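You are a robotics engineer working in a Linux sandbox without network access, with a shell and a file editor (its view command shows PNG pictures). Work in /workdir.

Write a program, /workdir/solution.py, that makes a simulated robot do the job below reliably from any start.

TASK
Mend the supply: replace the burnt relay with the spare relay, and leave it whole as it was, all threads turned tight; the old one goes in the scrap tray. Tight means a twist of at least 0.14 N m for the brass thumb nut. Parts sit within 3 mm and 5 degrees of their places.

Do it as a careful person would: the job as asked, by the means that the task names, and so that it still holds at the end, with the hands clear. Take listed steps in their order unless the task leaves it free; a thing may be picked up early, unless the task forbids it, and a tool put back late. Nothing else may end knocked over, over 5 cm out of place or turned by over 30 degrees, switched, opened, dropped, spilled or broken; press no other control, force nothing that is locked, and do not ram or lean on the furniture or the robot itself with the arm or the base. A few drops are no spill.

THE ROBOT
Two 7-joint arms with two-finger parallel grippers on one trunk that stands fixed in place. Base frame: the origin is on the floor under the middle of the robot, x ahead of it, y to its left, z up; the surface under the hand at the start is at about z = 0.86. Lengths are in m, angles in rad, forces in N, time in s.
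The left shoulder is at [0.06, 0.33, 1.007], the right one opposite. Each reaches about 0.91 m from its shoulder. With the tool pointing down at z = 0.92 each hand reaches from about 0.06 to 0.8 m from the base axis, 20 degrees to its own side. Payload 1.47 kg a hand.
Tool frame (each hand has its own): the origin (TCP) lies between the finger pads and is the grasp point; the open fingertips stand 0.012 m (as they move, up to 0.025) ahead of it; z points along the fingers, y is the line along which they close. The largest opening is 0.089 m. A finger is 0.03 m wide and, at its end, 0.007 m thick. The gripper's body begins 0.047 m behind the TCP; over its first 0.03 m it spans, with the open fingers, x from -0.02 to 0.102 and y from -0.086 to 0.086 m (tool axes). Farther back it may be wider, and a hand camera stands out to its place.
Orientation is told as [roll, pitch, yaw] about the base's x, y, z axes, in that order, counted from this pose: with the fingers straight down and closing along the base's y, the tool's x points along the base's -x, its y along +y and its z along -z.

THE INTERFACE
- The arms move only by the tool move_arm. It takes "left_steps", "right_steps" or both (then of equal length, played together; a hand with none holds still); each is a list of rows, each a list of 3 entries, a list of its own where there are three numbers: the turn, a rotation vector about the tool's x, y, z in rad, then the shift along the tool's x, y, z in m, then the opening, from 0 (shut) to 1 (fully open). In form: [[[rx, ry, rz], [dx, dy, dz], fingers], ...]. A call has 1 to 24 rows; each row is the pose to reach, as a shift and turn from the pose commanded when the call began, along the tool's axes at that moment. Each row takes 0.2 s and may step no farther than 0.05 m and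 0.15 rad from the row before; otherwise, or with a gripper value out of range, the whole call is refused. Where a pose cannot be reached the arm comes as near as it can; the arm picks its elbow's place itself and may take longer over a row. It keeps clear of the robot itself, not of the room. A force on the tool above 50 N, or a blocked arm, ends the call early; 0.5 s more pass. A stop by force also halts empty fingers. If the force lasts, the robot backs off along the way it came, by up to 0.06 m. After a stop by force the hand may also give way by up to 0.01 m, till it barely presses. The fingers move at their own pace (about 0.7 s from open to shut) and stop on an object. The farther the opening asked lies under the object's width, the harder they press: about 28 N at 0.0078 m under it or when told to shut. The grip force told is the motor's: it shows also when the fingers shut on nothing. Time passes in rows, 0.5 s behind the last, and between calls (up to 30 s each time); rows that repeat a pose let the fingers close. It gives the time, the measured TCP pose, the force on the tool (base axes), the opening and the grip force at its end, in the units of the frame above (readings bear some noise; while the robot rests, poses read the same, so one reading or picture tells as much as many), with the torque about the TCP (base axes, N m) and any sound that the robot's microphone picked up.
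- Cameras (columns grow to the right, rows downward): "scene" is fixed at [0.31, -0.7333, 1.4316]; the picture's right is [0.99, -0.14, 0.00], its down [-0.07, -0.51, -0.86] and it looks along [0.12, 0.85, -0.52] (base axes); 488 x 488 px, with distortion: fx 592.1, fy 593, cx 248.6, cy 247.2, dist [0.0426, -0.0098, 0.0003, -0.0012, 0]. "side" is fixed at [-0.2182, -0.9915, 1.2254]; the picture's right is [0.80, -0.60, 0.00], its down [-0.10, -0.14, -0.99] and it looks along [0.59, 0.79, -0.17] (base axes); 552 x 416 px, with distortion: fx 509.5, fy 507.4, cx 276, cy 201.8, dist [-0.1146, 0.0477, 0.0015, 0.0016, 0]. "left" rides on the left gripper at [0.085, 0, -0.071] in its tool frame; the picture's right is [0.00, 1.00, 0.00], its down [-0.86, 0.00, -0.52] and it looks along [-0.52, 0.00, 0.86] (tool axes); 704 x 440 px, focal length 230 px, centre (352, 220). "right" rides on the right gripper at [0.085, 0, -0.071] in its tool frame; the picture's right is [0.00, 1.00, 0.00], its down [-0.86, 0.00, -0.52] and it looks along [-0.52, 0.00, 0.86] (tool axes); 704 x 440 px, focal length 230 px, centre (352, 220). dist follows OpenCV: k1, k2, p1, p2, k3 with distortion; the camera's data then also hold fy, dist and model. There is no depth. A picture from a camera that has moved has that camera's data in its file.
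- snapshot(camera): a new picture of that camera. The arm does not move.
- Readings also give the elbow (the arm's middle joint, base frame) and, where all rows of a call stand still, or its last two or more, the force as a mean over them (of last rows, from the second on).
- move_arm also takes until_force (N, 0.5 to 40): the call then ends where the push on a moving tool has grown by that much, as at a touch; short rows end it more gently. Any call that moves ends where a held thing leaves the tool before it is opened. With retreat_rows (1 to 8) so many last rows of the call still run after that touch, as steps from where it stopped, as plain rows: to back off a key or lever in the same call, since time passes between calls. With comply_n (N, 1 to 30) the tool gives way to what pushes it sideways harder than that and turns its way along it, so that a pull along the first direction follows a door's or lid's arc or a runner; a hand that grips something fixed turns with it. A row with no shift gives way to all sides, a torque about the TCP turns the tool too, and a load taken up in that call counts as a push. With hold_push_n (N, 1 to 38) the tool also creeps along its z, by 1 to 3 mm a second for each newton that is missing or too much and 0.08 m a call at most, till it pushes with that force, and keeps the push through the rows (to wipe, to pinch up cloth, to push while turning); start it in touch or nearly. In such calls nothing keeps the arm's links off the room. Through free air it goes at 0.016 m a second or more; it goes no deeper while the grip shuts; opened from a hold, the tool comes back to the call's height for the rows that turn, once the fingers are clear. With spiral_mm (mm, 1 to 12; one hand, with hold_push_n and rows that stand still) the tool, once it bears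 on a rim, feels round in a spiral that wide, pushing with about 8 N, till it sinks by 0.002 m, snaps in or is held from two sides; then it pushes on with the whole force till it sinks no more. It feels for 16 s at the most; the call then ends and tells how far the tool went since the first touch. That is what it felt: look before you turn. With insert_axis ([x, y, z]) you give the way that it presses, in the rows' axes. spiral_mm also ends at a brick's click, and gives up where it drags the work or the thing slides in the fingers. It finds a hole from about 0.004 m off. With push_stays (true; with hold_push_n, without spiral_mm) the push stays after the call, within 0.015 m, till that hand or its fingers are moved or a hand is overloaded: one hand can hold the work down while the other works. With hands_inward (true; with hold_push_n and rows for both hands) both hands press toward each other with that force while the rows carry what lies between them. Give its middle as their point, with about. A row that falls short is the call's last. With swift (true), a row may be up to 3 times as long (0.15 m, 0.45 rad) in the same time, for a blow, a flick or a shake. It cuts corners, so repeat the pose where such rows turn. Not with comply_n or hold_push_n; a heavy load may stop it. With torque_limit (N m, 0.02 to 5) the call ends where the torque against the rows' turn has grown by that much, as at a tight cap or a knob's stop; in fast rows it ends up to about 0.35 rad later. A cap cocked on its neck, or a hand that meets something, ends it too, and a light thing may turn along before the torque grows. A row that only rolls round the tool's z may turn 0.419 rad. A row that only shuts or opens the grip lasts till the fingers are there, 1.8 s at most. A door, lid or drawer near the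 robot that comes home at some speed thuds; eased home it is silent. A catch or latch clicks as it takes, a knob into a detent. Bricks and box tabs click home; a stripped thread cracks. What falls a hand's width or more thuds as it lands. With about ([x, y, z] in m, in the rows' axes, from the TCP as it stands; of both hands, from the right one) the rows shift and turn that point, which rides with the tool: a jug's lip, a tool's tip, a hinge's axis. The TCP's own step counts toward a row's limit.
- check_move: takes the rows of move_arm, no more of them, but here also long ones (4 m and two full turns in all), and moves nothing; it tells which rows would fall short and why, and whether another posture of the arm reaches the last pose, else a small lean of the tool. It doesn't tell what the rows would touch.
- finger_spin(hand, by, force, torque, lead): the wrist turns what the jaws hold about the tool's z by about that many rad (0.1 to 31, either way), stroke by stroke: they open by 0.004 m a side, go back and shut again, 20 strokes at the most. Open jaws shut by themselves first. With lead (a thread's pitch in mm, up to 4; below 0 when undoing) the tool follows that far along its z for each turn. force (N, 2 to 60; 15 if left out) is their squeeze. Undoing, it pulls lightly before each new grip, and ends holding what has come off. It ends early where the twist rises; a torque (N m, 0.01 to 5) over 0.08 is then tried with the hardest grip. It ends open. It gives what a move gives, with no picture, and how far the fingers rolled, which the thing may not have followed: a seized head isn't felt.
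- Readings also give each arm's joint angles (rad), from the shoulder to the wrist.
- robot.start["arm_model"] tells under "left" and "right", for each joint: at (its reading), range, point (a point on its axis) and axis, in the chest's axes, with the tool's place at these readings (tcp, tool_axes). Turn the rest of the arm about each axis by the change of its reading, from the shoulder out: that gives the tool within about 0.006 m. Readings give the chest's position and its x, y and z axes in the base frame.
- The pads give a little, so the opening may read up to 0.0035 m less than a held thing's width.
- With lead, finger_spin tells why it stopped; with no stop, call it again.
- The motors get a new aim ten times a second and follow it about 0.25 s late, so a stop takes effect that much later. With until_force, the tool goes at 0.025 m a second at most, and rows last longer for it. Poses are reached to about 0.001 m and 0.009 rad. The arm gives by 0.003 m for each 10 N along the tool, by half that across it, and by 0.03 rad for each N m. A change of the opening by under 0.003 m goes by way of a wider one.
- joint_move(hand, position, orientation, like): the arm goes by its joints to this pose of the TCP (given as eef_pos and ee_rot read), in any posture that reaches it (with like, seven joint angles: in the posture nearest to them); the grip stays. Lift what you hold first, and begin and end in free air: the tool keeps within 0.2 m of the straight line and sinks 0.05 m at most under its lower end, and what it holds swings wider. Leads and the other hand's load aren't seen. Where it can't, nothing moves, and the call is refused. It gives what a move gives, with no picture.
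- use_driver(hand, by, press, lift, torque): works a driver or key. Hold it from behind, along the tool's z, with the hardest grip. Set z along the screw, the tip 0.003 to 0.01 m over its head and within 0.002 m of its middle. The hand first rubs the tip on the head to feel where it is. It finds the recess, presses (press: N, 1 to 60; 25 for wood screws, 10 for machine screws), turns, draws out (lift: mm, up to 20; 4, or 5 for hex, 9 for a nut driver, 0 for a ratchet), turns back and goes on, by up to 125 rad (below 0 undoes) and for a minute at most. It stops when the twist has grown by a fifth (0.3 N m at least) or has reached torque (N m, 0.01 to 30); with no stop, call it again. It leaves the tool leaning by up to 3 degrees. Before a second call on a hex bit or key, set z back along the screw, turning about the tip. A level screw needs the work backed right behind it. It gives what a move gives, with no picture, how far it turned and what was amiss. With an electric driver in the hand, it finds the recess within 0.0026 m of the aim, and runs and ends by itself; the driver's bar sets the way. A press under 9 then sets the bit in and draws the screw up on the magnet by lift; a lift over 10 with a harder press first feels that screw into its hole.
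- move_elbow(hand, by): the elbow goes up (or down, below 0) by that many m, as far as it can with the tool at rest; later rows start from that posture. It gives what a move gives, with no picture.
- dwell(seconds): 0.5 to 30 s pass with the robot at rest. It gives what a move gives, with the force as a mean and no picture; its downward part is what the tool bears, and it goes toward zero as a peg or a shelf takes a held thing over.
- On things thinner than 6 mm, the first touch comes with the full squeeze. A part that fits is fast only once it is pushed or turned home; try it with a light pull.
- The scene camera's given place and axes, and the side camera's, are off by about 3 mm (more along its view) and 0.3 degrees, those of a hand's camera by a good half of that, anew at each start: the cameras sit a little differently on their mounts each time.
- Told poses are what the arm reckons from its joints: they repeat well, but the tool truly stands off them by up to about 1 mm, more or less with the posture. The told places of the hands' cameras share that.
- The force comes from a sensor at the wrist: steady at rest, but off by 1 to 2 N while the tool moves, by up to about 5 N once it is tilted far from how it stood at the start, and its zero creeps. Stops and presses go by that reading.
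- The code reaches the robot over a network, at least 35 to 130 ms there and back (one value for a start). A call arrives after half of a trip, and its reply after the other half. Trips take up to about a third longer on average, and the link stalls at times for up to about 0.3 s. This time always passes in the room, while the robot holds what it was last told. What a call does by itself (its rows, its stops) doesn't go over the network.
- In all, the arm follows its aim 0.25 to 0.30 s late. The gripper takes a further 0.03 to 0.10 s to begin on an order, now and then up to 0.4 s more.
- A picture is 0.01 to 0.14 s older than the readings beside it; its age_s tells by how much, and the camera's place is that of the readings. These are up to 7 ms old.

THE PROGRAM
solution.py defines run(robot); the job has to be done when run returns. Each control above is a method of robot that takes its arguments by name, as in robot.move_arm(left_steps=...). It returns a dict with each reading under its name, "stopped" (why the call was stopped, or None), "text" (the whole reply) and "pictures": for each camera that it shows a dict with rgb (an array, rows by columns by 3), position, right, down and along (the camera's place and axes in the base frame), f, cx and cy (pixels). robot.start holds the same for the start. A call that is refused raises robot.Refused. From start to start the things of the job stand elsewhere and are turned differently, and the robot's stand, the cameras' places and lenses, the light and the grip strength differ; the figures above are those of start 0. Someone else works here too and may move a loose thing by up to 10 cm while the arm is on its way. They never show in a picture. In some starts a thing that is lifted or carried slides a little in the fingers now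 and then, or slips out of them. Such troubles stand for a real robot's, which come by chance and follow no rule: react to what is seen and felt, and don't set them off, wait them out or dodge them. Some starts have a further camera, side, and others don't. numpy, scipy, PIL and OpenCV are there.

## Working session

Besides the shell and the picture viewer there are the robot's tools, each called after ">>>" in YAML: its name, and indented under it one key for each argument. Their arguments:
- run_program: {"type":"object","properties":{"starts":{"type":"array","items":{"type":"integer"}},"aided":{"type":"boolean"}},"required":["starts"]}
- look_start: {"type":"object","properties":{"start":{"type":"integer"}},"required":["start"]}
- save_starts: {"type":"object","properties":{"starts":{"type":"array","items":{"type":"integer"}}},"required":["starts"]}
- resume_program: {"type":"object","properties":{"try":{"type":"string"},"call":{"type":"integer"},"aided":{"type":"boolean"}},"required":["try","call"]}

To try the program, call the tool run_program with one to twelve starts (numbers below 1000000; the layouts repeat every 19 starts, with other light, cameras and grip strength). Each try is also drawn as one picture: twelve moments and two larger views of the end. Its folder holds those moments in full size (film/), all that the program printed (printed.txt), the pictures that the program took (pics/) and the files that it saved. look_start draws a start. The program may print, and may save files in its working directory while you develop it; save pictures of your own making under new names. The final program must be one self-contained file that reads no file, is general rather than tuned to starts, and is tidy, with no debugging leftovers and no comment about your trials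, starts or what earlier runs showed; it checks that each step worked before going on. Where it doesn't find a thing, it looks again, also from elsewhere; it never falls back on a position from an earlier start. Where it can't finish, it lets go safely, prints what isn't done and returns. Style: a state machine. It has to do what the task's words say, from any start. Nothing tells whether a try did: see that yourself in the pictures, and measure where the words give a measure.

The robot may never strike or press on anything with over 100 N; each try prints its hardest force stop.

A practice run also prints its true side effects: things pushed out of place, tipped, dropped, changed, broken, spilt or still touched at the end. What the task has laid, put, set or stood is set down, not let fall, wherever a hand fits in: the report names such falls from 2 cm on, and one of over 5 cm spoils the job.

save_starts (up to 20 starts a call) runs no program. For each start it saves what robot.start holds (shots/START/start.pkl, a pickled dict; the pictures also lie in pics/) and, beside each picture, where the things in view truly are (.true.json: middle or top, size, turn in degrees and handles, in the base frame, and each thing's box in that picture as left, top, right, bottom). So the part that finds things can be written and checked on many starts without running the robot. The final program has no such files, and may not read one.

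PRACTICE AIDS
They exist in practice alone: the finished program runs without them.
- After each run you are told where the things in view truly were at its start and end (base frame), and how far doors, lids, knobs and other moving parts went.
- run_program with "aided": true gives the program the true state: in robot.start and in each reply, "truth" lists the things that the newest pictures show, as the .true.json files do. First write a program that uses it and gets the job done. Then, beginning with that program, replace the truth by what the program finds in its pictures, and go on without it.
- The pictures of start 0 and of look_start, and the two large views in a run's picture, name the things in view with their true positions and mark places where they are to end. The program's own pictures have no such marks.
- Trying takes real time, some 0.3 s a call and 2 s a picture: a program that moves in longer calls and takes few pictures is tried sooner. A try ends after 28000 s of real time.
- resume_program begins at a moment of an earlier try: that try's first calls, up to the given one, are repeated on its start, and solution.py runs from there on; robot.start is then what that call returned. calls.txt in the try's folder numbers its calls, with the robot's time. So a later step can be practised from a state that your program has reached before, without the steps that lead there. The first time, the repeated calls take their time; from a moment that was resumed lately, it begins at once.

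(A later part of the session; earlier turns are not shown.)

```bash
cd /workdir && for r in 018_start7 018_start0 018_start12; do echo $r; grep -A1 "torque_limit\|finge [lr]\|=== TIGHT" runs/$r/log.txt | grep -v "^--" | grep "torque_limit\|finge\|===\|stopped" | sed -e "s/'//g" -e 's/ w=.*g=/ g=/' -e 's/ r=\[[^]]*\]//' -e 's/, o: 18.5//' | cut -c1-170; done
```

```text
018_start7
=== TIGHTEN_NUT t=498.8 call 322
  335 t=517.0 move_ r {torque_limit: 0.08, n: 13, rz: -1.081, d: [0.0, 0.0, 0.7]} p=[0.5453, 0.0639, 0.9583] F=[2.0, 3.6, 0.0] M=[0.0, -0.2, 0.02] g=9.6
  339 t=525.6 move_ r {torque_limit: 0.08, n: 13, rz: -1.086, d: [0.0, 0.0, 0.7]} p=[0.5447, 0.0627, 0.9574] F=[2.3, 0.0, 0.4] M=[-0.05, -0.11, -0.02] g=8.3
  343 t=534.1 move_ r {torque_limit: 0.08, n: 13, rz: -1.074, d: [0.0, 0.0, 0.7]} p=[0.5447, 0.0632, 0.957] F=[2.5, 0.1, 0.2] M=[0.0, -0.06, 0.01] g=8.5
  347 t=543.2 move_ r {torque_limit: 0.08, n: 13, rz: -1.078, d: [0.0, 0.0, 0.7]} p=[0.545, 0.0634, 0.9561] F=[1.5, -0.5, 0.7] M=[-0.01, -0.09, -0.01] g=8.0
  351 t=552.0 move_ r {torque_limit: 0.08, n: 13, rz: -1.079, d: [0.0, 0.0, 0.7]} p=[0.5448, 0.0628, 0.9554] F=[1.3, -1.7, 0.7] M=[-0.06, -0.08, 0.02] g=8.6
  355 t=560.6 move_ r {torque_limit: 0.08, n: 13, rz: -1.087, d: [0.0, 0.0, 0.7]} p=[0.5448, 0.0631, 0.9545] F=[3.6, 0.4, 0.2] M=[0.02, -0.11, 0.01] g=9.1
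  359 t=569.1 move_ r {torque_limit: 0.08, n: 13, rz: -1.08, d: [0.0, 0.0, 0.7]} p=[0.5447, 0.063, 0.9545] F=[3.4, 0.5, 0.2] M=[-0.07, -0.11, -0.01] g=8.2
  363 t=576.0 move_ r {torque_limit: 0.08, n: 13, rz: -1.086, d: [0.0, 0.0, 0.7]} p=[0.5447, 0.0638, 0.9538] F=[-1.1, 0.5, 0.3] M=[-0.03, -0.17, 0.01] g=9.3
      > stopped in row 5 (right hand): the torque grew by the amount asked; the commanded pose is now the measured one
  367 t=580.7 move_ r {torque_limit: 0.08, n: 13, rz: -1.078, d: [0.0, 0.0, 0.7]} p=[0.5437, 0.0639, 0.9538] F=[-3.3, -2.1, 0.4] M=[-0.01, -0.03, 0.05] g=11.3
      > stopped in row 3 (right hand): the torque grew by the amount asked; the commanded pose is now the measured one
  370 t=595.6 finge r {by: 4.0, lead: 0.8, torque: 0.24} p=[0.5452, 0.0636, 0.9541] F=[-0.2, 0.4, 0.1] M=[-0.06, -0.06, 0.0] g=0.1
      > fingers rolled: 0.017
=== TIGHTEN_NUT t=643.0 call 405
  420 t=665.8 move_ r {torque_limit: 0.08, n: 13, rz: -1.077, d: [0.0, 0.0, 0.7]} p=[0.5884, -0.1038, 0.9588] F=[-4.2, -4.8, 1.4] M=[-0.12, 0.0, 0.03] g=8.3
  424 t=675.1 move_ r {torque_limit: 0.08, n: 13, rz: -1.076, d: [0.0, 0.0, 0.7]} p=[0.5891, -0.1028, 0.9575] F=[-2.5, -1.9, 0.9] M=[-0.09, -0.03, 0.01] g=8.0
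  428 t=683.7 move_ r {torque_limit: 0.08, n: 13, rz: -1.083, d: [0.0, 0.0, 0.7]} p=[0.5892, -0.1029, 0.9571] F=[-1.7, -2.1, 0.6] M=[-0.07, -0.03, 0.01] g=8.2
  432 t=692.3 move_ r {torque_limit: 0.08, n: 13, rz: -1.082, d: [0.0, 0.0, 0.7]} p=[0.5892, -0.103, 0.9561] F=[-2.9, -3.8, 0.1] M=[-0.13, 0.03, 0.02] g=8.5
  436 t=701.3 move_ r {torque_limit: 0.08, n: 13, rz: -1.089, d: [0.0, 0.0, 0.7]} p=[0.5889, -0.1031, 0.956] F=[-1.7, -1.9, 0.5] M=[-0.12, -0.03, 0.0] g=7.8
  440 t=709.9 move_ r {torque_limit: 0.08, n: 13, rz: -1.076, d: [0.0, 0.0, 0.7]} p=[0.589, -0.1031, 0.9553] F=[-2.1, -1.8, 0.8] M=[-0.05, -0.02, 0.0] g=8.6
  444 t=717.5 move_ r {torque_limit: 0.08, n: 13, rz: -1.081, d: [0.0, 0.0, 0.7]} p=[0.59, -0.1029, 0.9544] F=[0.6, -0.3, -0.3] M=[-0.11, -0.05, 0.02] g=8.4
      > stopped in row 9 (right hand): the torque grew by the amount asked; the commanded pose is now the measured one
  448 t=722.6 move_ r {torque_limit: 0.08, n: 13, rz: -1.085, d: [0.0, 0.0, 0.7]} p=[0.5899, -0.1034, 0.9542] F=[0.8, 0.4, 0.3] M=[-0.02, -0.03, 0.02] g=12.0
      > stopped in row 2 (right hand): the torque grew by the amount asked; the commanded pose is now the measured one
  451 t=737.9 finge r {by: 4.0, lead: 0.8, torque: 0.24} p=[0.5897, -0.1028, 0.9538] F=[-0.5, 0.9, 0.1] M=[-0.12, -0.08, 0.0] g=0.1
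      > fingers rolled: 0.175
018_start0
=== TIGHTEN_NUT t=480.1 call 297
  312 t=501.2 move_ r {torque_limit: 0.08, n: 13, rz: -1.077, d: [0.0, 0.0, 0.7]} p=[0.5305, 0.0048, 0.9578] F=[-1.1, -2.5, 0.1] M=[-0.04, 0.01, 0.02] g=7.4
  316 t=509.9 move_ r {torque_limit: 0.08, n: 13, rz: -1.075, d: [0.0, 0.0, 0.7]} p=[0.5304, 0.0049, 0.9574] F=[-1.1, -2.6, 0.8] M=[-0.05, 0.07, 0.03] g=7.9
  320 t=518.6 move_ r {torque_limit: 0.08, n: 13, rz: -1.075, d: [0.0, 0.0, 0.7]} p=[0.5307, 0.0046, 0.9565] F=[-0.8, -2.5, 0.1] M=[-0.04, 0.06, 0.04] g=7.6
  324 t=527.2 move_ r {torque_limit: 0.08, n: 13, rz: -1.082, d: [0.0, 0.0, 0.7]} p=[0.5302, 0.0046, 0.9558] F=[-1.1, -3.4, 1.2] M=[-0.02, 0.06, 0.04] g=7.2
  328 t=535.9 move_ r {torque_limit: 0.08, n: 13, rz: -1.079, d: [0.0, 0.0, 0.7]} p=[0.5304, 0.0048, 0.9547] F=[-0.3, -3.1, 0.1] M=[0.01, 0.1, 0.04] g=7.7
  332 t=544.7 move_ r {torque_limit: 0.08, n: 13, rz: -1.086, d: [0.0, 0.0, 0.7]} p=[0.5303, 0.0047, 0.9541] F=[-0.6, -2.3, 0.0] M=[-0.04, 0.08, 0.0] g=7.7
  336 t=553.5 move_ r {torque_limit: 0.08, n: 13, rz: -1.078, d: [0.0, 0.0, 0.7]} p=[0.5304, 0.0046, 0.9534] F=[-1.6, -2.4, 0.1] M=[-0.08, 0.03, 0.02] g=7.2
  340 t=561.5 move_ r {torque_limit: 0.08, n: 13, rz: -1.08, d: [0.0, 0.0, 0.7]} p=[0.5312, 0.0053, 0.9534] F=[-0.5, -1.8, -0.3] M=[-0.07, 0.0, -0.02] g=8.9
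      > stopped in row 8 (right hand): the torque grew by the amount asked; the commanded pose is now the measured one
  344 t=566.8 move_ r {torque_limit: 0.08, n: 13, rz: -1.082, d: [0.0, 0.0, 0.7]} p=[0.5301, 0.0045, 0.953] F=[-2.7, -1.6, 0.1] M=[-0.03, 0.05, -0.02] g=9.2
      > stopped in row 3 (right hand): the torque grew by the amount asked; the commanded pose is now the measured one
  347 t=584.2 finge r {by: 4.0, lead: 0.8, torque: 0.24} p=[0.5317, 0.0061, 0.9527] F=[0.1, 0.1, 0.0] M=[-0.02, 0.02, 0.03] g=0.1
      > fingers rolled: 0.541
=== TIGHTEN_NUT t=651.9 call 393
  408 t=674.8 move_ r {torque_limit: 0.08, n: 13, rz: -1.083, d: [0.0, 0.0, 0.7]} p=[0.4648, -0.1543, 0.958] F=[-3.3, -4.0, -0.2] M=[-0.08, 0.04, 0.04] g=7.5
  412 t=683.8 move_ r {torque_limit: 0.08, n: 13, rz: -1.083, d: [0.0, 0.0, 0.7]} p=[0.4649, -0.1543, 0.9574] F=[-3.4, -4.3, 1.2] M=[-0.15, 0.04, 0.05] g=8.5
  416 t=693.1 move_ r {torque_limit: 0.08, n: 13, rz: -1.081, d: [0.0, 0.0, 0.7]} p=[0.4647, -0.1543, 0.9574] F=[-3.0, -2.3, 1.2] M=[-0.09, 0.04, 0.05] g=8.4
  420 t=702.4 move_ r {torque_limit: 0.08, n: 13, rz: -1.089, d: [0.0, 0.0, 0.7]} p=[0.4649, -0.1539, 0.9567] F=[-3.1, -1.7, 1.2] M=[-0.16, 0.08, 0.05] g=8.1
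  424 t=711.5 move_ r {torque_limit: 0.08, n: 13, rz: -1.09, d: [0.0, 0.0, 0.7]} p=[0.4645, -0.1543, 0.9556] F=[-3.3, -2.9, 0.4] M=[-0.13, 0.09, 0.04] g=8.0
  428 t=720.5 move_ r {torque_limit: 0.08, n: 13, rz: -1.083, d: [0.0, 0.0, 0.7]} p=[0.4646, -0.1545, 0.9556] F=[-4.1, -3.6, 1.8] M=[-0.1, 0.14, 0.03] g=8.5
  432 t=729.3 move_ r {torque_limit: 0.08, n: 13, rz: -1.085, d: [0.0, 0.0, 0.7]} p=[0.4656, -0.1547, 0.9546] F=[-0.9, -0.1, 0.1] M=[-0.02, 0.01, 0.05] g=9.5
      > stopped in row 9 (right hand): the torque grew by the amount asked; the commanded pose is now the measured one
  436 t=734.6 move_ r {torque_limit: 0.08, n: 13, rz: -1.091, d: [0.0, 0.0, 0.7]} p=[0.4656, -0.1545, 0.9543] F=[-0.7, -0.7, -0.1] M=[-0.04, 0.03, -0.05] g=8.7
      > stopped in row 2 (right hand): the torque grew by the amount asked; the commanded pose is now the measured one
  439 t=750.6 finge r {by: 4.0, lead: 0.8, torque: 0.24} p=[0.4653, -0.1546, 0.9542] F=[-0.1, 0.0, -0.1] M=[-0.01, 0.0, 0.03] g=0.1
      > fingers rolled: 0.175
018_start12
=== TIGHTEN_NUT t=521.2 call 336
  351 t=541.0 move_ l {torque_limit: 0.08, n: 13, rz: -1.077, d: [0.0, 0.0, 0.7]} p=[0.6747, 0.1884, 0.958] F=[-4.4, -0.3, 0.7] M=[0.08, 0.14, 0.03] g=6.4 el=0.301
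  355 t=550.2 move_ l {torque_limit: 0.08, n: 13, rz: -1.077, d: [0.0, 0.0, 0.7]} p=[0.6749, 0.1884, 0.9571] F=[-2.3, -1.2, 0.4] M=[0.05, 0.11, 0.01] g=8.1 el=0.3019
  359 t=559.1 move_ l {torque_limit: 0.08, n: 13, rz: -1.084, d: [0.0, 0.0, 0.7]} p=[0.6742, 0.1883, 0.9568] F=[-5.5, -0.2, 1.7] M=[0.02, 0.18, 0.02] g=7.5 el=0.3031
  363 t=568.0 move_ l {torque_limit: 0.08, n: 13, rz: -1.082, d: [0.0, 0.0, 0.7]} p=[0.6744, 0.1882, 0.9552] F=[-5.3, -0.6, 0.7] M=[0.04, 0.14, 0.02] g=8.4 el=0.306
  367 t=578.2 move_ l {torque_limit: 0.08, n: 13, rz: -1.08, d: [0.0, 0.0, 0.7]} p=[0.674, 0.188, 0.9547] F=[-5.0, -0.6, 0.5] M=[0.0, 0.16, 0.02] g=6.0 el=0.3072
  371 t=587.4 move_ l {torque_limit: 0.08, n: 13, rz: -1.076, d: [0.0, 0.0, 0.7]} p=[0.6747, 0.1882, 0.9544] F=[-5.8, 0.1, 2.6] M=[0.06, 0.13, 0.02] g=7.5 el=0.3091
  375 t=596.4 move_ l {torque_limit: 0.08, n: 13, rz: -1.08, d: [0.0, 0.0, 0.7]} p=[0.6751, 0.1885, 0.9529] F=[-2.9, -0.8, 0.5] M=[0.07, 0.06, 0.0] g=5.3 el=0.3101
  379 t=603.2 move_ l {torque_limit: 0.08, n: 13, rz: -1.081, d: [0.0, 0.0, 0.7]} p=[0.6751, 0.1875, 0.953] F=[0.2, 0.1, 0.6] M=[-0.01, 0.03, -0.02] g=7.4 el=0.2392
      > stopped in row 3 (left hand): the torque grew by the amount asked; the commanded pose is now the measured one
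  383 t=607.4 move_ l {torque_limit: 0.08, n: 13, rz: -1.087, d: [0.0, 0.0, 0.7]} p=[0.6751, 0.1867, 0.9531] F=[-0.1, 0.4, 0.4] M=[0.03, 0.03, 0.01] g=7.3 el=0.2457
      > stopped in row 4 (left hand): the torque grew by the amount asked; the commanded pose is now the measured one
  386 t=623.1 finge l {by: 4.0, lead: 0.8, torque: 0.24} p=[0.6753, 0.1887, 0.954] F=[0.0, -0.1, 0.5] M=[0.03, 0.0, 0.0] g=0.1 el=0.271
      > fingers rolled: 0.471
=== TIGHTEN_NUT t=676.4 call 423
  436 t=697.8 move_ l {torque_limit: 0.08, n: 13, rz: -1.079, d: [0.0, 0.0, 0.7]} p=[0.6312, 0.022, 0.9568] F=[-5.6, 0.6, 0.4] M=[0.02, 0.05, 0.0] g=6.4 el=0.2761
  440 t=707.5 move_ l {torque_limit: 0.08, n: 13, rz: -1.084, d: [0.0, 0.0, 0.7]} p=[0.6315, 0.0218, 0.957] F=[-4.0, -0.2, 0.8] M=[-0.02, 0.02, 0.02] g=7.4 el=0.2739
  444 t=717.3 move_ l {torque_limit: 0.08, n: 13, rz: -1.079, d: [0.0, 0.0, 0.7]} p=[0.6319, 0.0221, 0.9565] F=[-4.5, -0.6, 0.6] M=[0.02, 0.05, 0.02] g=8.4 el=0.2749
  448 t=726.9 move_ l {torque_limit: 0.08, n: 13, rz: -1.082, d: [0.0, 0.0, 0.7]} p=[0.6315, 0.0218, 0.9561] F=[-4.1, 0.0, 0.9] M=[0.01, 0.05, 0.03] g=8.9 el=0.2739
  452 t=736.7 move_ l {torque_limit: 0.08, n: 13, rz: -1.084, d: [0.0, 0.0, 0.7]} p=[0.6312, 0.0218, 0.9552] F=[-6.0, 1.0, 1.2] M=[-0.03, 0.08, 0.03] g=8.3 el=0.276
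  456 t=745.7 move_ l {torque_limit: 0.08, n: 13, rz: -1.08, d: [0.0, 0.0, 0.7]} p=[0.6312, 0.0221, 0.9543] F=[-6.0, 0.7, 1.0] M=[0.04, 0.1, 0.01] g=8.2 el=0.274
  460 t=753.3 move_ l {torque_limit: 0.08, n: 13, rz: -1.085, d: [0.0, 0.0, 0.7]} p=[0.6312, 0.022, 0.9535] F=[0.7, -0.2, 0.4] M=[-0.07, -0.07, 0.04] g=8.0 el=0.2329
      > stopped in row 7 (left hand): the torque grew by the amount asked; the commanded pose is now the measured one
  464 t=758.1 move_ l {torque_limit: 0.08, n: 13, rz: -1.083, d: [0.0, 0.0, 0.7]} p=[0.6311, 0.0211, 0.9532] F=[0.1, -0.9, 0.3] M=[-0.05, 0.0, 0.05] g=7.7 el=0.2129
      > stopped in row 3 (left hand): the torque grew by the amount asked; the commanded pose is now the measured one
  467 t=773.2 finge l {by: 4.0, lead: 0.8, torque: 0.24} p=[0.631, 0.0219, 0.953] F=[-0.4, 0.0, 0.4] M=[0.01, -0.06, 0.01] g=0.0 el=0.2441
      > fingers rolled: 0.297
```

```bash
cd /workdir; wc -l src/*.py; cat build.sh; cat src/a_base.py src/b_view.py
```

```text
  108 src/a_base.py
  106 src/b_view.py
  192 src/c_shape.py
  171 src/d_find.py
  199 src/e_arm.py
  655 src/f_job.py
 1431 total
#!/bin/bash
# build.sh [final | TRY CALL]
cd /workdir
if [ "$1" = final ]; then cat src/*.py > solution.py; else cat src/*.py dev/wrap.py > solution.py
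  if [ -n "$2" ]; then echo "_RESUME = '$(cat runs/$1/state_$2.txt)'" >> solution.py; fi
fi
python3 -c "import ast;ast.parse(open('solution.py').read())" && python3 -c "import solution" && wc -l solution.py
"""Replace the burnt relay of a bench supply with the spare one.

The job runs as a state machine over what is known of the parts (see Job).  Each
part is found by fitting a model of its edges to the pictures.  It is looked at
again just before it is gripped or set down, and every step is checked by sight
or touch before the next one begins.
"""
import copy
import math
from collections import Counter, namedtuple
from enum import Enum, auto

import cv2
import numpy as np
from scipy import ndimage
from scipy.optimize import least_squares
from scipy.spatial.transform import Rotation

# ---------------------------------------------------------------------- sizes
# Lengths are in metres.  A part's frame has its origin in the middle of its
# underside, with z up and x along the supply's long side.

BENCH = 0.86                        # height of the bench top
CASE = (0.200, 0.120, 0.064)
WALL = 0.003
COVER = (0.200, 0.120, 0.003)
HANDLE = (0.060, 0.014, 0.020)
STUD_X, STUD_TOP = 0.086, 0.077     # the studs, in the case's frame
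SOCKET_X, SOCKET_SEAT = 0.036, 0.0137   # a relay that is plugged in, likewise
RELAY = (0.021, 0.028, 0.0415)      # with its pins
PINS = 0.0065
NUT_RADIUS, NUT_HEIGHT = 0.011, 0.013
PITCH = 0.0008
TRAY = (0.130, 0.100, 0.030)
TRAY_FLOOR = 0.004

HANDS = ("right", "left")
SHOULDER = {"right": np.array([0.06, -0.33, 1.007]), "left": np.array([0.06, 0.33, 1.007])}
FULL_OPENING = 0.0888
DOWN = np.diag([-1.0, 1.0, -1.0, 1.0])      # the tool's axes at zero roll, pitch and yaw


# ---------------------------------------------------------------------- poses

def pose(position=(0, 0, 0), turn=(0, 0, 0)):
    """A 4 x 4 pose from a position and a rotation vector."""
    matrix = np.eye(4)
    matrix[:3, :3] = Rotation.from_rotvec(turn).as_matrix()
    matrix[:3, 3] = position
    return matrix


def level(x, y, z, yaw=0.0):
    return pose((x, y, z), (0, 0, yaw))


def shifted(matrix, x=0.0, y=0.0, z=0.0):
    """The pose moved along the base's axes."""
    return pose((x, y, z)) @ matrix


def at_height(matrix, z):
    return shifted(matrix, z=z - matrix[2, 3])


def levelled(matrix, z):
    return level(matrix[0, 3], matrix[1, 3], z, yaw_of(matrix))


def inverse(matrix):
    return np.linalg.inv(matrix)


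def carry(matrix, points):
    """Points of a frame, told in the frame that holds it."""
    return np.asarray(points, float) @ matrix[:3, :3].T + matrix[:3, 3]


def turn_of(matrix):
    return Rotation.from_matrix(matrix[:3, :3]).as_rotvec()


def yaw_of(matrix):
    return math.atan2(-matrix[0, 1], matrix[1, 1])


def tilt_of(matrix):
    return math.acos(min(1.0, abs(matrix[2, 2])))


def wrap(angle, period=2 * math.pi):
    return (angle + period / 2) % period - period / 2


def apart(a, b):
    """The level distance between two poses."""
    return float(np.linalg.norm(a[:2, 3] - b[:2, 3]))


def corners(low, high):
    return np.array([(x, y, z) for x in (low[0], high[0]) for y in (low[1], high[1])
                     for z in (low[2], high[2])])


def fingertip_lead(opening):
    """How far the fingertips stand ahead of the TCP; the fingers swing on links."""
    return math.sqrt(0.055 ** 2 - (opening / 2 - 0.0089) ** 2) - 0.030


# ------------------------------------------------------------------- pictures

class View:
    """A picture with its camera.  Its colours are scaled so that the bench is white."""

    def __init__(self, picture, mount=None, opening=None, tool=None):
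        axes = np.column_stack([picture[key] for key in ("right", "down", "along")])
        self.told = pose(picture["position"], Rotation.from_matrix(axes).as_rotvec())
        self.camera = self.told if mount is None else self.told @ mount
        self.focal = np.array([picture["f"], picture.get("fy", picture["f"])])
        self.centre = np.array([picture["cx"], picture["cy"]]) - 0.5
        self.distortion = picture.get("dist")
        self.tool = tool
        rgb = np.asarray(picture["rgb"], np.float32) / 255
        self.clear = np.ones(rgb.shape[:2], np.uint8)
        if tool is not None:
            self._mask_gripper(opening)
        self.rgb = cv2.GaussianBlur(rgb / self._bench_colour(rgb), (0, 0), 0.6)

    def _mask_gripper(self, opening):
        tip, inner = fingertip_lead(opening), opening / 2
        for side in (-1, 1):
            pad = corners((-0.016, inner - 0.001, tip + 0.001), (0.016, inner + 0.008, tip - 0.04))
            heel = corners((-0.016, inner + 0.005, tip - 0.035), (0.016, inner + 0.017, tip - 0.04))
            joint = corners((-0.018, inner + 0.003, tip - 0.037), (0.018, inner + 0.023, tip - 0.064))
            root = corners((-0.018, 0.012, -0.075), (0.018, 0.056, -0.085))
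            for hull in (np.vstack([pad, heel]), np.vstack([joint, root])):
                self.mask(carry(self.tool, hull * (1, side, 1)))
        self.clear[int(0.88 * len(self.clear)):] = 0

    def mask(self, points):
        """Leave out what lies behind the convex body with these corners."""
        outline = cv2.convexHull(np.round(self.project(points)).astype(np.int32))
        cv2.fillConvexPoly(self.clear, outline, 0)
        cv2.polylines(self.clear, [outline], True, 0, 2)

    def without(self, points):
        """A copy in which such a body is left out."""
        view = copy.copy(self)
        view.clear = self.clear.copy()
        view.mask(points)
        return view

    def _bench_colour(self, rgb):
        """The commonest bright colour where the bench should be."""
        x, y = np.meshgrid(np.arange(0.35, 0.75, 0.006), np.arange(-0.5, 0.35, 0.006))
        pixels = self.project(np.stack([x.ravel(), y.ravel(), np.full(x.size, BENCH)], -1))
        pixels = pixels[self.sees(pixels)]
        colours = sample(rgb, pixels) if len(pixels) > 300 else rgb[self.clear > 0]
        brightness = colours.sum(1)
        colours = colours[brightness >= 0.6 * np.percentile(brightness, 85)]
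        return np.maximum(np.median(colours, 0), 0.05).astype(np.float32)

    def project(self, points, camera=None):
        """Pixels of points; those behind the camera come to lie far outside the picture."""
        local = carry(inverse(self.camera if camera is None else camera), points)
        ahead = local[..., 2:] > 1e-3
        plane = np.where(ahead, local[..., :2] / np.where(ahead, local[..., 2:], 1.0), 9.0)
        plane = np.clip(plane, -9.0, 9.0)
        if self.distortion is not None:
            k1, k2, p1, p2, k3 = self.distortion
            x, y = plane[..., 0], plane[..., 1]
            r2 = x * x + y * y
            gain = 1 + r2 * (k1 + r2 * (k2 + r2 * k3))
            bent = np.stack([x * gain + 2 * p1 * x * y + p2 * (r2 + 2 * x * x),
                             y * gain + 2 * p2 * x * y + p1 * (r2 + 2 * y * y)], -1)
            plane = np.where(r2[..., None] < 1.0, bent, 9.0)
        return plane * self.focal + self.centre

    def sees(self, pixels):
        rows, columns = self.clear.shape
        u, v = np.round(pixels[..., 0]).astype(int), np.round(pixels[..., 1]).astype(int)
        inside = (u >= 2) & (u < columns - 2) & (v >= 2) & (v < rows - 2)
        return inside & (self.clear[np.clip(v, 0, rows - 1), np.clip(u, 0, columns - 1)] > 0)

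    def from_above(self, grid, z):
        """The picture laid onto a level plane, and where on it the picture holds."""
        pixels = self.project(np.dstack([grid.points, np.full(grid.shape, z)])).astype(np.float32)
        return cv2.remap(self.rgb, pixels, None, cv2.INTER_LINEAR), self.sees(pixels)

    def pixel_size(self, point):
        return float(np.linalg.norm(point - self.camera[:3, 3]) / self.focal[0])


class Grid:
    """Square cells over a level rectangle; rows run along x and columns along y."""

    def __init__(self, low, high, step):
        self.low, self.step = np.array(low, float), step
        axes = [np.arange(a, b, step) for a, b in zip(low, high)]
        self.points = np.stack(np.meshgrid(*axes, indexing="ij"), -1)
        self.shape = self.points.shape[:2]

    def read(self, values, points):
        """The values of the cells at these points, and zero outside the grid."""
        cells = (np.moveaxis(np.asarray(points)[..., :2] - self.low, -1, 0)) / self.step
        return ndimage.map_coordinates(values.astype(np.float32), cells, order=1)


def sample(image, pixels):
    """The colours at any array of pixels, interpolated."""
    where = [pixels[..., 1], pixels[..., 0]]
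    return np.stack([ndimage.map_coordinates(image[..., k], where, order=1, mode="nearest")
                     for k in range(image.shape[2])], -1)
```

```bash
cd /workdir; cat src/c_shape.py
```

```text
# ---------------------------------------------------------------- edge models

# How the colour changes from a part's edge outward.
BRIGHTER = np.array([0.58, 0.58, 0.58])
BLUER = np.array([-0.65, -0.15, 0.80])
WARMER = np.array([0.85, 0.10, -0.50])
LESS_BLUE = np.array([0.45, 0.00, -0.90])
GREENER = np.array([-0.40, 0.80, 0.40])
UP = np.array([0.0, 0.0, 1.0])

# A point on an edge: its tangent, the normals of the two faces that meet there, the way
# out of the part, the change of colour that way, and its weight where both faces show.
Edge = namedtuple("Edge", "point tangent face_a face_b outward tone crease")
# A pose, the share of its edges that the picture bears out, how many edge points are in
# sight, and how far the place may be off in its least certain level direction.
Fit = namedtuple("Fit", "pose support seen doubt")


def rectangle(size, x=0.0, y=0.0):
    return np.array([(1, -1), (1, 1), (-1, 1), (-1, -1)]) * size[:2] / 2 + (x, y)


def circle(radius, count):
    angles = np.arange(count) * 2 * math.pi / count
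    return radius * np.stack([np.cos(angles), np.sin(angles)], -1)


def spread(start, end, spacing):
    count = max(1, round(float(np.linalg.norm(end - start)) / spacing))
    return [start + (end - start) * (k + 1) / (count + 1) for k in range(count)]


def ring(outline, z, spacing, tone, crease=0.0, facing=UP):
    """The edges round a level face: counter-clockwise for a solid, clockwise for a hole."""
    outline = np.column_stack([outline, np.full(len(outline), z)])
    edges = []
    for start, end in zip(outline, np.roll(outline, -1, 0)):
        tangent = (end - start) / np.linalg.norm(end - start)
        side = np.cross(tangent, UP)
        edges += [Edge(point, tangent, facing, side, side, tone, crease)
                  for point in spread(start, end, spacing)]
    return edges


def prism(outline, low, high, spacing, tone):
    edges = ring(outline, high, spacing, tone) + ring(outline, low, spacing, tone, facing=-UP)
    sides = [edge.outward for edge in ring(outline, low, 1.0, tone)]
    for k, corner in enumerate(outline):
        edges += [Edge(point, UP, sides[k - 1], sides[k], sides[k - 1] + sides[k], tone, 0.0)
                  for point in spread(np.append(corner, low), np.append(corner, high), spacing)]
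    return edges


class Shape:
    """The edges of a part, and a block on it that may hide some of them."""

    def __init__(self, edges, block=None):
        self.edges = Edge(*map(np.array, zip(*edges)))
        self.block = block
        self.radius = float(np.linalg.norm(self.edges.point[:, :2], axis=1).max())

    def outline(self, view, where):
        """The edges in sight: points, pixels, outward normals, tones and weights."""
        edges = self.edges
        sight = carry(inverse(where), view.camera[:3, 3]) - edges.point
        front_a, front_b = ((face * sight).sum(1) > 0 for face in (edges.face_a, edges.face_b))
        weight = np.where(front_a & front_b, edges.crease, 1.0 * (front_a | front_b))
        if self.block is not None:
            ends = (self.block[:, None] - edges.point) / np.where(sight == 0, 1e-9, sight)
            enter, leave = ends.min(0).max(1), ends.max(0).min(1)
            weight[(enter < leave) & (enter > 0)] = 0
        pixels, ahead, outside = (view.project(carry(where, edges.point + 1e-4 * step))
                                  for step in (0, edges.tangent, edges.outward))
        normals = (ahead - pixels)[:, ::-1] * (1, -1)
        normals *= np.sign((normals * (outside - pixels)).sum(1))[:, None]
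        normals /= np.linalg.norm(normals, axis=1)[:, None] + 1e-12
        keep = (weight > 0) & view.sees(pixels) & view.sees(pixels + 1.5 * normals)
        return edges.point[keep], pixels[keep], normals[keep], edges.tone[keep], weight[keep]

    def match(self, view, where, reach):
        """For each edge point the picture's own edge, within reach (pixels) across it."""
        points, pixels, normals, tones, weight = self.outline(view, where)
        steps = np.arange(-reach - 1.0, reach + 1.01, 0.5)
        across = pixels[:, None] + steps[:, None] * normals[:, None]
        along = (normals[:, ::-1] * (1, -1))[:, None]
        colours = sum(sample(view.rgb, across + k * along) for k in (-0.8, 0, 0.8)) / 3
        slope = ((colours[:, 2:] - colours[:, :-2]) * tones[:, None]).sum(2)
        slope /= colours.mean((1, 2))[:, None] + 0.25
        before, middle, after = slope[:, :-2], slope[:, 1:-1], slope[:, 2:]
        peaks = np.where((middle >= before) & (middle > after), middle, 0.0)
        best = np.argmax(peaks * np.exp(-0.5 * (steps[2:-2] / reach) ** 2), 1)
        before, middle, after, strength = (values[np.arange(len(best)), best]
                                           for values in (before, middle, after, peaks))
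        fine = (after - before) / np.maximum(2 * middle - before - after, 1e-6) / 4
        offset = steps[2:-2][best] + np.clip(fine, -0.5, 0.5)
        trust = np.clip((strength - 0.015) / 0.03, 0, 1)
        return points, pixels + offset[:, None] * normals, normals, weight, trust, offset

    def judge(self, view, where):
        points, _, normals, weight, trust, offset = self.match(view, where, 2.5)
        good = weight * trust * np.clip(2 - np.abs(offset) / 0.8, 0, 1)
        points = carry(where, points)
        gain = np.stack([((view.project(points + 1e-3 * axis) - view.project(points)) * normals).sum(1)
                         for axis in np.eye(3)[:2]], -1) / 1e-3
        firmness = np.linalg.eigvalsh(gain.T @ (gain * good[:, None]))[0]
        return Fit(where, float(good.sum() / (weight.sum() + 1e-9)), float(weight.sum()),
                   1 / math.sqrt(max(firmness, 1.0)))

    def misfit(self, view, matches, where, camera=None):
        """The weighted distances (pixels) of the model's edges from their matches."""
        points, found, normals, weight, trust, _ = matches
        error = ((view.project(carry(where, points), camera) - found) * normals).sum(1)
        return np.sqrt(weight * trust * 0.5 * np.log1p(error * error / 0.5)) * np.sign(error)

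    def fit(self, view, where, play):
        """Refine a pose.  play is how far it may be off, along and about the part's axes."""
        play, change = np.array(play, float), np.zeros(6)

        def moved(amount):
            return where @ pose(amount[:3] * play[:3], amount[3:] * play[3:])

        for reach in (3.0, 2.0, 1.5):
            matches = self.match(view, moved(change), reach)
            change = least_squares(
                lambda amount: np.append(self.misfit(view, matches, moved(amount)), amount),
                change, method="lm", max_nfev=60).x
        return self.judge(view, moved(change))

    def search(self, view, where, radius, swing):
        """The best pose on a grid of level shifts (up to radius) and turns (up to swing)."""
        step = 1.3 * view.pixel_size(where[:3, 3])
        line = np.arange(-round(radius / step), round(radius / step) + 1) * step
        shifts = np.array([(x, y, 0) for x in line for y in line if math.hypot(x, y) <= radius + step])
        turns = math.ceil(swing / min(0.12, 1.3 * step / self.radius))
        slopes = [cv2.Sobel(view.rgb, cv2.CV_32F, 1 - k, k, scale=0.125) for k in (0, 1)]
        rows, columns = view.clear.shape
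        best = (-np.inf, where)
        for turn in np.linspace(-swing, swing, 2 * turns + 1):
            turned = pose(where[:3, 3], (0, 0, turn)) @ pose(turn=turn_of(where))
            points, _, normals, tones, weight = self.outline(view, turned)
            pixels = np.round(view.project(carry(turned, points) + shifts[:, None])).astype(int)
            u, v = np.clip(pixels[..., 0], 0, columns - 1), np.clip(pixels[..., 1], 0, rows - 1)
            slope = sum((slopes[k][v, u] * tones).sum(2) * normals[:, k] for k in (0, 1))
            score = (np.tanh(slope / 0.08) * view.clear[v, u]) @ weight / (weight.sum() + 5)
            k = int(np.argmax(score))
            if score[k] > best[0]:
                best = (score[k], shifted(turned, *shifts[k]))
        return best[1]


SLOTS = [rectangle(np.array([0.003, 0.028]), side * x, y)
         for side in (-1, 1) for x in (0.02, 0.03, 0.04, 0.05) for y in (-0.036, 0.036)]
COVER_SHAPE = Shape(
    [edge for slot in SLOTS for edge in ring(slot[::-1], COVER[2], 0.0056, -BRIGHTER, 0.3)],
    block=np.array([(-0.031, -0.008, COVER[2]), (0.031, 0.008, COVER[2] + HANDLE[2] + 0.001)]))
CASE_SHAPE = Shape(
    ring(rectangle(np.array(CASE)), CASE[2], 0.005, WARMER, 0.2)
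    + ring(rectangle(np.array(CASE) - 2 * WALL)[::-1], CASE[2], 0.007, LESS_BLUE, 0.7))
SPARE_SHAPE = Shape(prism(rectangle(np.array(RELAY) - 0.0004), PINS, RELAY[2], 0.003, BLUER))
BURNT_SHAPE = Shape(prism(rectangle(np.array(RELAY) - 0.0004), PINS, RELAY[2], 0.003, BRIGHTER))
NUT_SHAPE = Shape(
    prism(circle(NUT_RADIUS - 0.0002, 28), 0.0, NUT_HEIGHT, 0.003, BLUER)
    + ring(circle(0.0028, 12)[::-1], NUT_HEIGHT, 0.003, -BRIGHTER, 1.0))
TRAY_SHAPE = Shape(ring(rectangle(np.array(TRAY)), TRAY[2], 0.006, GREENER))

# How far a pose may be off, along and about the part's axes.
ON_A_LEVEL = (0.01, 0.01, 1e-6, 1e-6, 1e-6, 0.2)
NEARLY_LEVEL = (0.01, 0.01, 0.003, 0.01, 0.01, 0.2)
ANY_WAY = (0.01, 0.01, 0.01, 0.1, 0.1, 0.2)


def calibrate(shape, views, where):
    """Where a hand's camera truly sits, from pictures of one part at several turns."""
    play = np.array([0.003] * 3 + [0.006] * 3 + [0.01, 0.01, 0.003, 0.003, 0.05])
    found = [shape.fit(view, shape.search(view, where, 0.015, 0.06), ANY_WAY) for view in views]
    matches = [(view, shape.match(view, fit.pose, 1.5))
               for view, fit in zip(views, found) if fit.support > 0.65 and fit.seen > 50]
    if len(matches) < 3:
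        return None

    def residuals(amount):
        change = amount * play
        mount, part = pose(change[:3], change[3:6]), where @ pose((*change[6:8], 0), change[8:])
        return np.concatenate([shape.misfit(view, match, part, view.told @ mount)
                               for view, match in matches] + [amount])

    result = least_squares(residuals, np.zeros(len(play)), method="lm")
    if np.sqrt(np.mean(result.fun ** 2)) > 0.4 or np.abs(result.x[:6]).max() > 3:
        return None
    return pose(*(result.x * play)[:6].reshape(2, 3))
```

```bash
cd /workdir; cat src/d_find.py
```

```text
# -------------------------------------------------------------- finding parts

AREA = ((0.15, -0.75), (0.95, 0.60))    # the part of the room that is searched


def hue(rgb):
    """Red less green and green less blue, each against the brightness."""
    total = rgb.sum(-1) / 3 + 0.08
    return (rgb[..., 0] - rgb[..., 1]) / total, (rgb[..., 1] - rgb[..., 2]) / total


def is_orange(rgb):
    red, yellow = hue(rgb)
    return (red > 0.22) & (yellow > 0.22) & (red < 2.2 * yellow) & (rgb[..., 0] > 0.25)


def is_brass(rgb):
    red, yellow = hue(rgb)
    return (yellow > 0.25) & (red < 0.9 * yellow) & (red > -0.15)


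def is_red(rgb):
    red, yellow = hue(rgb)
    return (red > 0.6) & (yellow < 0.3 * red)


def is_green(rgb):
    red, yellow = hue(rgb)
    return (red < -0.3) & (yellow > 0.05)


def is_case(rgb):
    red, yellow = hue(rgb)
    return (red < -0.12) & (red + yellow < -0.25) | is_green(rgb)


def is_charred(rgb):
    return (rgb[..., 0] < 0.42) & (rgb[..., 1] < 0.38) & ~is_red(rgb) & ~is_case(rgb)


def patches(view, colour, z, least, most, closing=1):
    """The middles and long directions of the patches of a colour, by their area in m^2."""
    grid = Grid(*AREA, 0.002)
    rgb, valid = view.from_above(grid, z)
    mask = cv2.morphologyEx((colour(rgb) & valid).astype(np.uint8), cv2.MORPH_CLOSE,
                            np.ones((closing, closing), np.uint8))
    found = []
    for outline in cv2.findContours(mask, cv2.RETR_EXTERNAL, cv2.CHAIN_APPROX_NONE)[0]:
        area = (cv2.contourArea(outline) + len(outline) / 2) * grid.step ** 2
        if least < area < most:
            box = cv2.boxPoints(cv2.minAreaRect(outline))[:, ::-1] * grid.step + grid.low
            side = max(box[1] - box[0], box[2] - box[1], key=np.linalg.norm)
            found.append((area, *box.mean(0), math.atan2(side[1], side[0])))
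    return [patch[1:] for patch in sorted(found, reverse=True)[:8]]


def slot_patterns(view, z):
    """The places where the picture looks most like the cover's slots."""
    grid = Grid(*AREA, 0.002)
    rgb, valid = view.from_above(grid, z + COVER[2])
    grey = rgb.mean(2)
    closed = cv2.morphologyEx(grey, cv2.MORPH_CLOSE, np.ones((5, 5), np.uint8))
    lines = (np.minimum((closed - grey) / (closed + 0.15), 0.2) * valid).astype(np.float32)
    patch = Grid((-0.11, -0.11), (0.111, 0.111), grid.step).points
    peaks = []
    for yaw in np.arange(0, math.pi, 0.05):
        x = np.abs(patch @ (math.cos(yaw), math.sin(yaw)))
        y = np.abs(patch @ (-math.sin(yaw), math.cos(yaw)))
        field = (x < 0.072) & (y > 0.018) & (y < 0.054)
        slots = (np.clip(1.25 - np.abs(wrap(x, 0.01)) / 0.002, 0, 1)
                 * (np.abs(x - 0.035) < 0.02) * (np.abs(y - 0.036) < 0.014))
        pattern = (slots - slots[field].mean()) * field
        score = cv2.filter2D(lines, -1, pattern.astype(np.float32))
        cell = np.unravel_index(np.argmax(score), score.shape)
        peaks.append((score[cell], *grid.points[cell], yaw))
    return [peak[1:] for peak in sorted(peaks, reverse=True)[:4]]


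class Kind:
    """How a kind of part is found: by rough hints, and then by its edges."""

    def __init__(self, shape, hints, slack, swing, support):
        self.shape, self.hints, self.slack, self.swing = shape, hints, slack, swing
        self.support = support

    def near(self, view, where, radius, swing, play=ON_A_LEVEL):
        """The part close to where it is thought to be, or None."""
        fit = self.shape.fit(view, self.shape.search(view, where, radius, swing), play)
        enough = fit.seen > 0.15 * len(self.shape.edges.point)
        return fit if enough and fit.support > self.support else None

    def anywhere(self, view, z):
        """All that looks like the part standing at this height."""
        fits = (self.near(view, level(x, y, z, yaw), self.slack, self.swing)
                for x, y, yaw in self.hints(view, z))
        return [fit for fit in fits if fit]

    def agreed(self, views, z):
        """The places at which at least two of the pictures show the part, best first."""
        found = [(fit, k) for k, view in enumerate(views) for fit in self.anywhere(view, z)]
        found.sort(key=lambda entry: entry[0].doubt / entry[0].support ** 3)
        places = []
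        for fit, _ in found:
            witnesses = {k for other, k in found if apart(other.pose, fit.pose) < 0.018}
            if len(witnesses) > 1 and all(apart(fit.pose, place) > 0.02 for place in places):
                places.append(fit.pose)
        return places


THE_COVER = Kind(COVER_SHAPE, slot_patterns, 0.006, 0.04, 0.6)
THE_CASE = Kind(CASE_SHAPE, lambda view, z: patches(view, is_case, z + 0.055, 0.008, 0.05, 7),
                0.03, 0.3, 0.6)
THE_TRAY = Kind(TRAY_SHAPE, lambda view, z: patches(view, is_red, z + 0.025, 0.005, 0.03, 3),
                0.02, 0.25, 0.5)
THE_SPARE = Kind(SPARE_SHAPE, lambda view, z: patches(view, is_orange, z + 0.024, 2e-4, 3e-3, 3),
                 0.012, math.pi / 2, 0.6)
THE_BURNT = Kind(BURNT_SHAPE, lambda view, z: patches(view, is_charred, z + 0.024, 2e-4, 3e-3, 3),
                 0.012, math.pi / 2, 0.6)
A_NUT = Kind(NUT_SHAPE, lambda view, z: patches(view, is_brass, z + 0.007, 5e-5, 1.2e-3, 3),
             0.01, 0.0, 0.5)

# How a part may have shifted between the pads.
IN_THE_FINGERS = {
    THE_COVER: ANY_WAY,
    THE_SPARE: (0.002, 0.002, 0.003, 0.03, 0.03, 0.005),
    THE_BURNT: (0.002, 0.002, 0.003, 0.03, 0.03, 0.005),
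    A_NUT: (0.002, 0.002, 0.0007, 0.005, 0.005, 1e-6),
}


class BenchMap:
    """Where the bench is bare, from all the pictures that it has been given."""

    def __init__(self):
        self.grid = Grid(*AREA, 0.004)
        self.votes = np.zeros(self.grid.shape)

    def add(self, view, supply, leftmost):
        """Count the smooth stretch of bench colour that lies round the supply."""
        rgb, valid = view.from_above(self.grid, BENCH)
        rgb = cv2.GaussianBlur(rgb, (0, 0), 0.7)
        red, yellow = hue(rgb)
        brightness = np.log(rgb.mean(2) + 0.05)
        slope = sum(np.hypot(*np.gradient(layer)) for layer in (brightness, yellow))
        plain = (valid & (np.abs(red) < 0.13) & (np.abs(yellow) < 0.2) & (slope < 0.05)
                 & (rgb.mean(2) > 0.35) & (self.grid.points[..., 1] < leftmost))
        labels, _ = ndimage.label(ndimage.binary_opening(plain, iterations=2))
        beside = gap_to(supply, CASE, self.grid.points)
        counts = np.bincount(labels[(beside > 0.02) & (beside < 0.1)], minlength=labels.max() + 1)
        bench = (counts > 150) & (np.bincount(labels.ravel()) > 600)
        bench[0] = False
        self.votes += bench[labels]

    def strike(self, place):
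        """Give up a place that turned out not to be bare."""
        self.votes[gap_to(place, (0.03, 0.03), self.grid.points) == 0] = -np.inf

    def room(self):
        """For each cell, how far it is to the nearest one that is not known to be bare."""
        cells = ndimage.distance_transform_edt(np.pad(self.votes >= 2, 1))[1:-1, 1:-1]
        return cells * self.grid.step


def gap_to(where, size, points):
    """The level distance of points from a part's footprint."""
    yaw = yaw_of(where)
    axes = np.array([(math.cos(yaw), -math.sin(yaw)), (math.sin(yaw), math.cos(yaw))])
    local = (np.asarray(points)[..., :2] - where[:2, 3]) @ axes
    return np.linalg.norm(np.maximum(np.abs(local) - np.array(size[:2]) / 2, 0), axis=-1)
```

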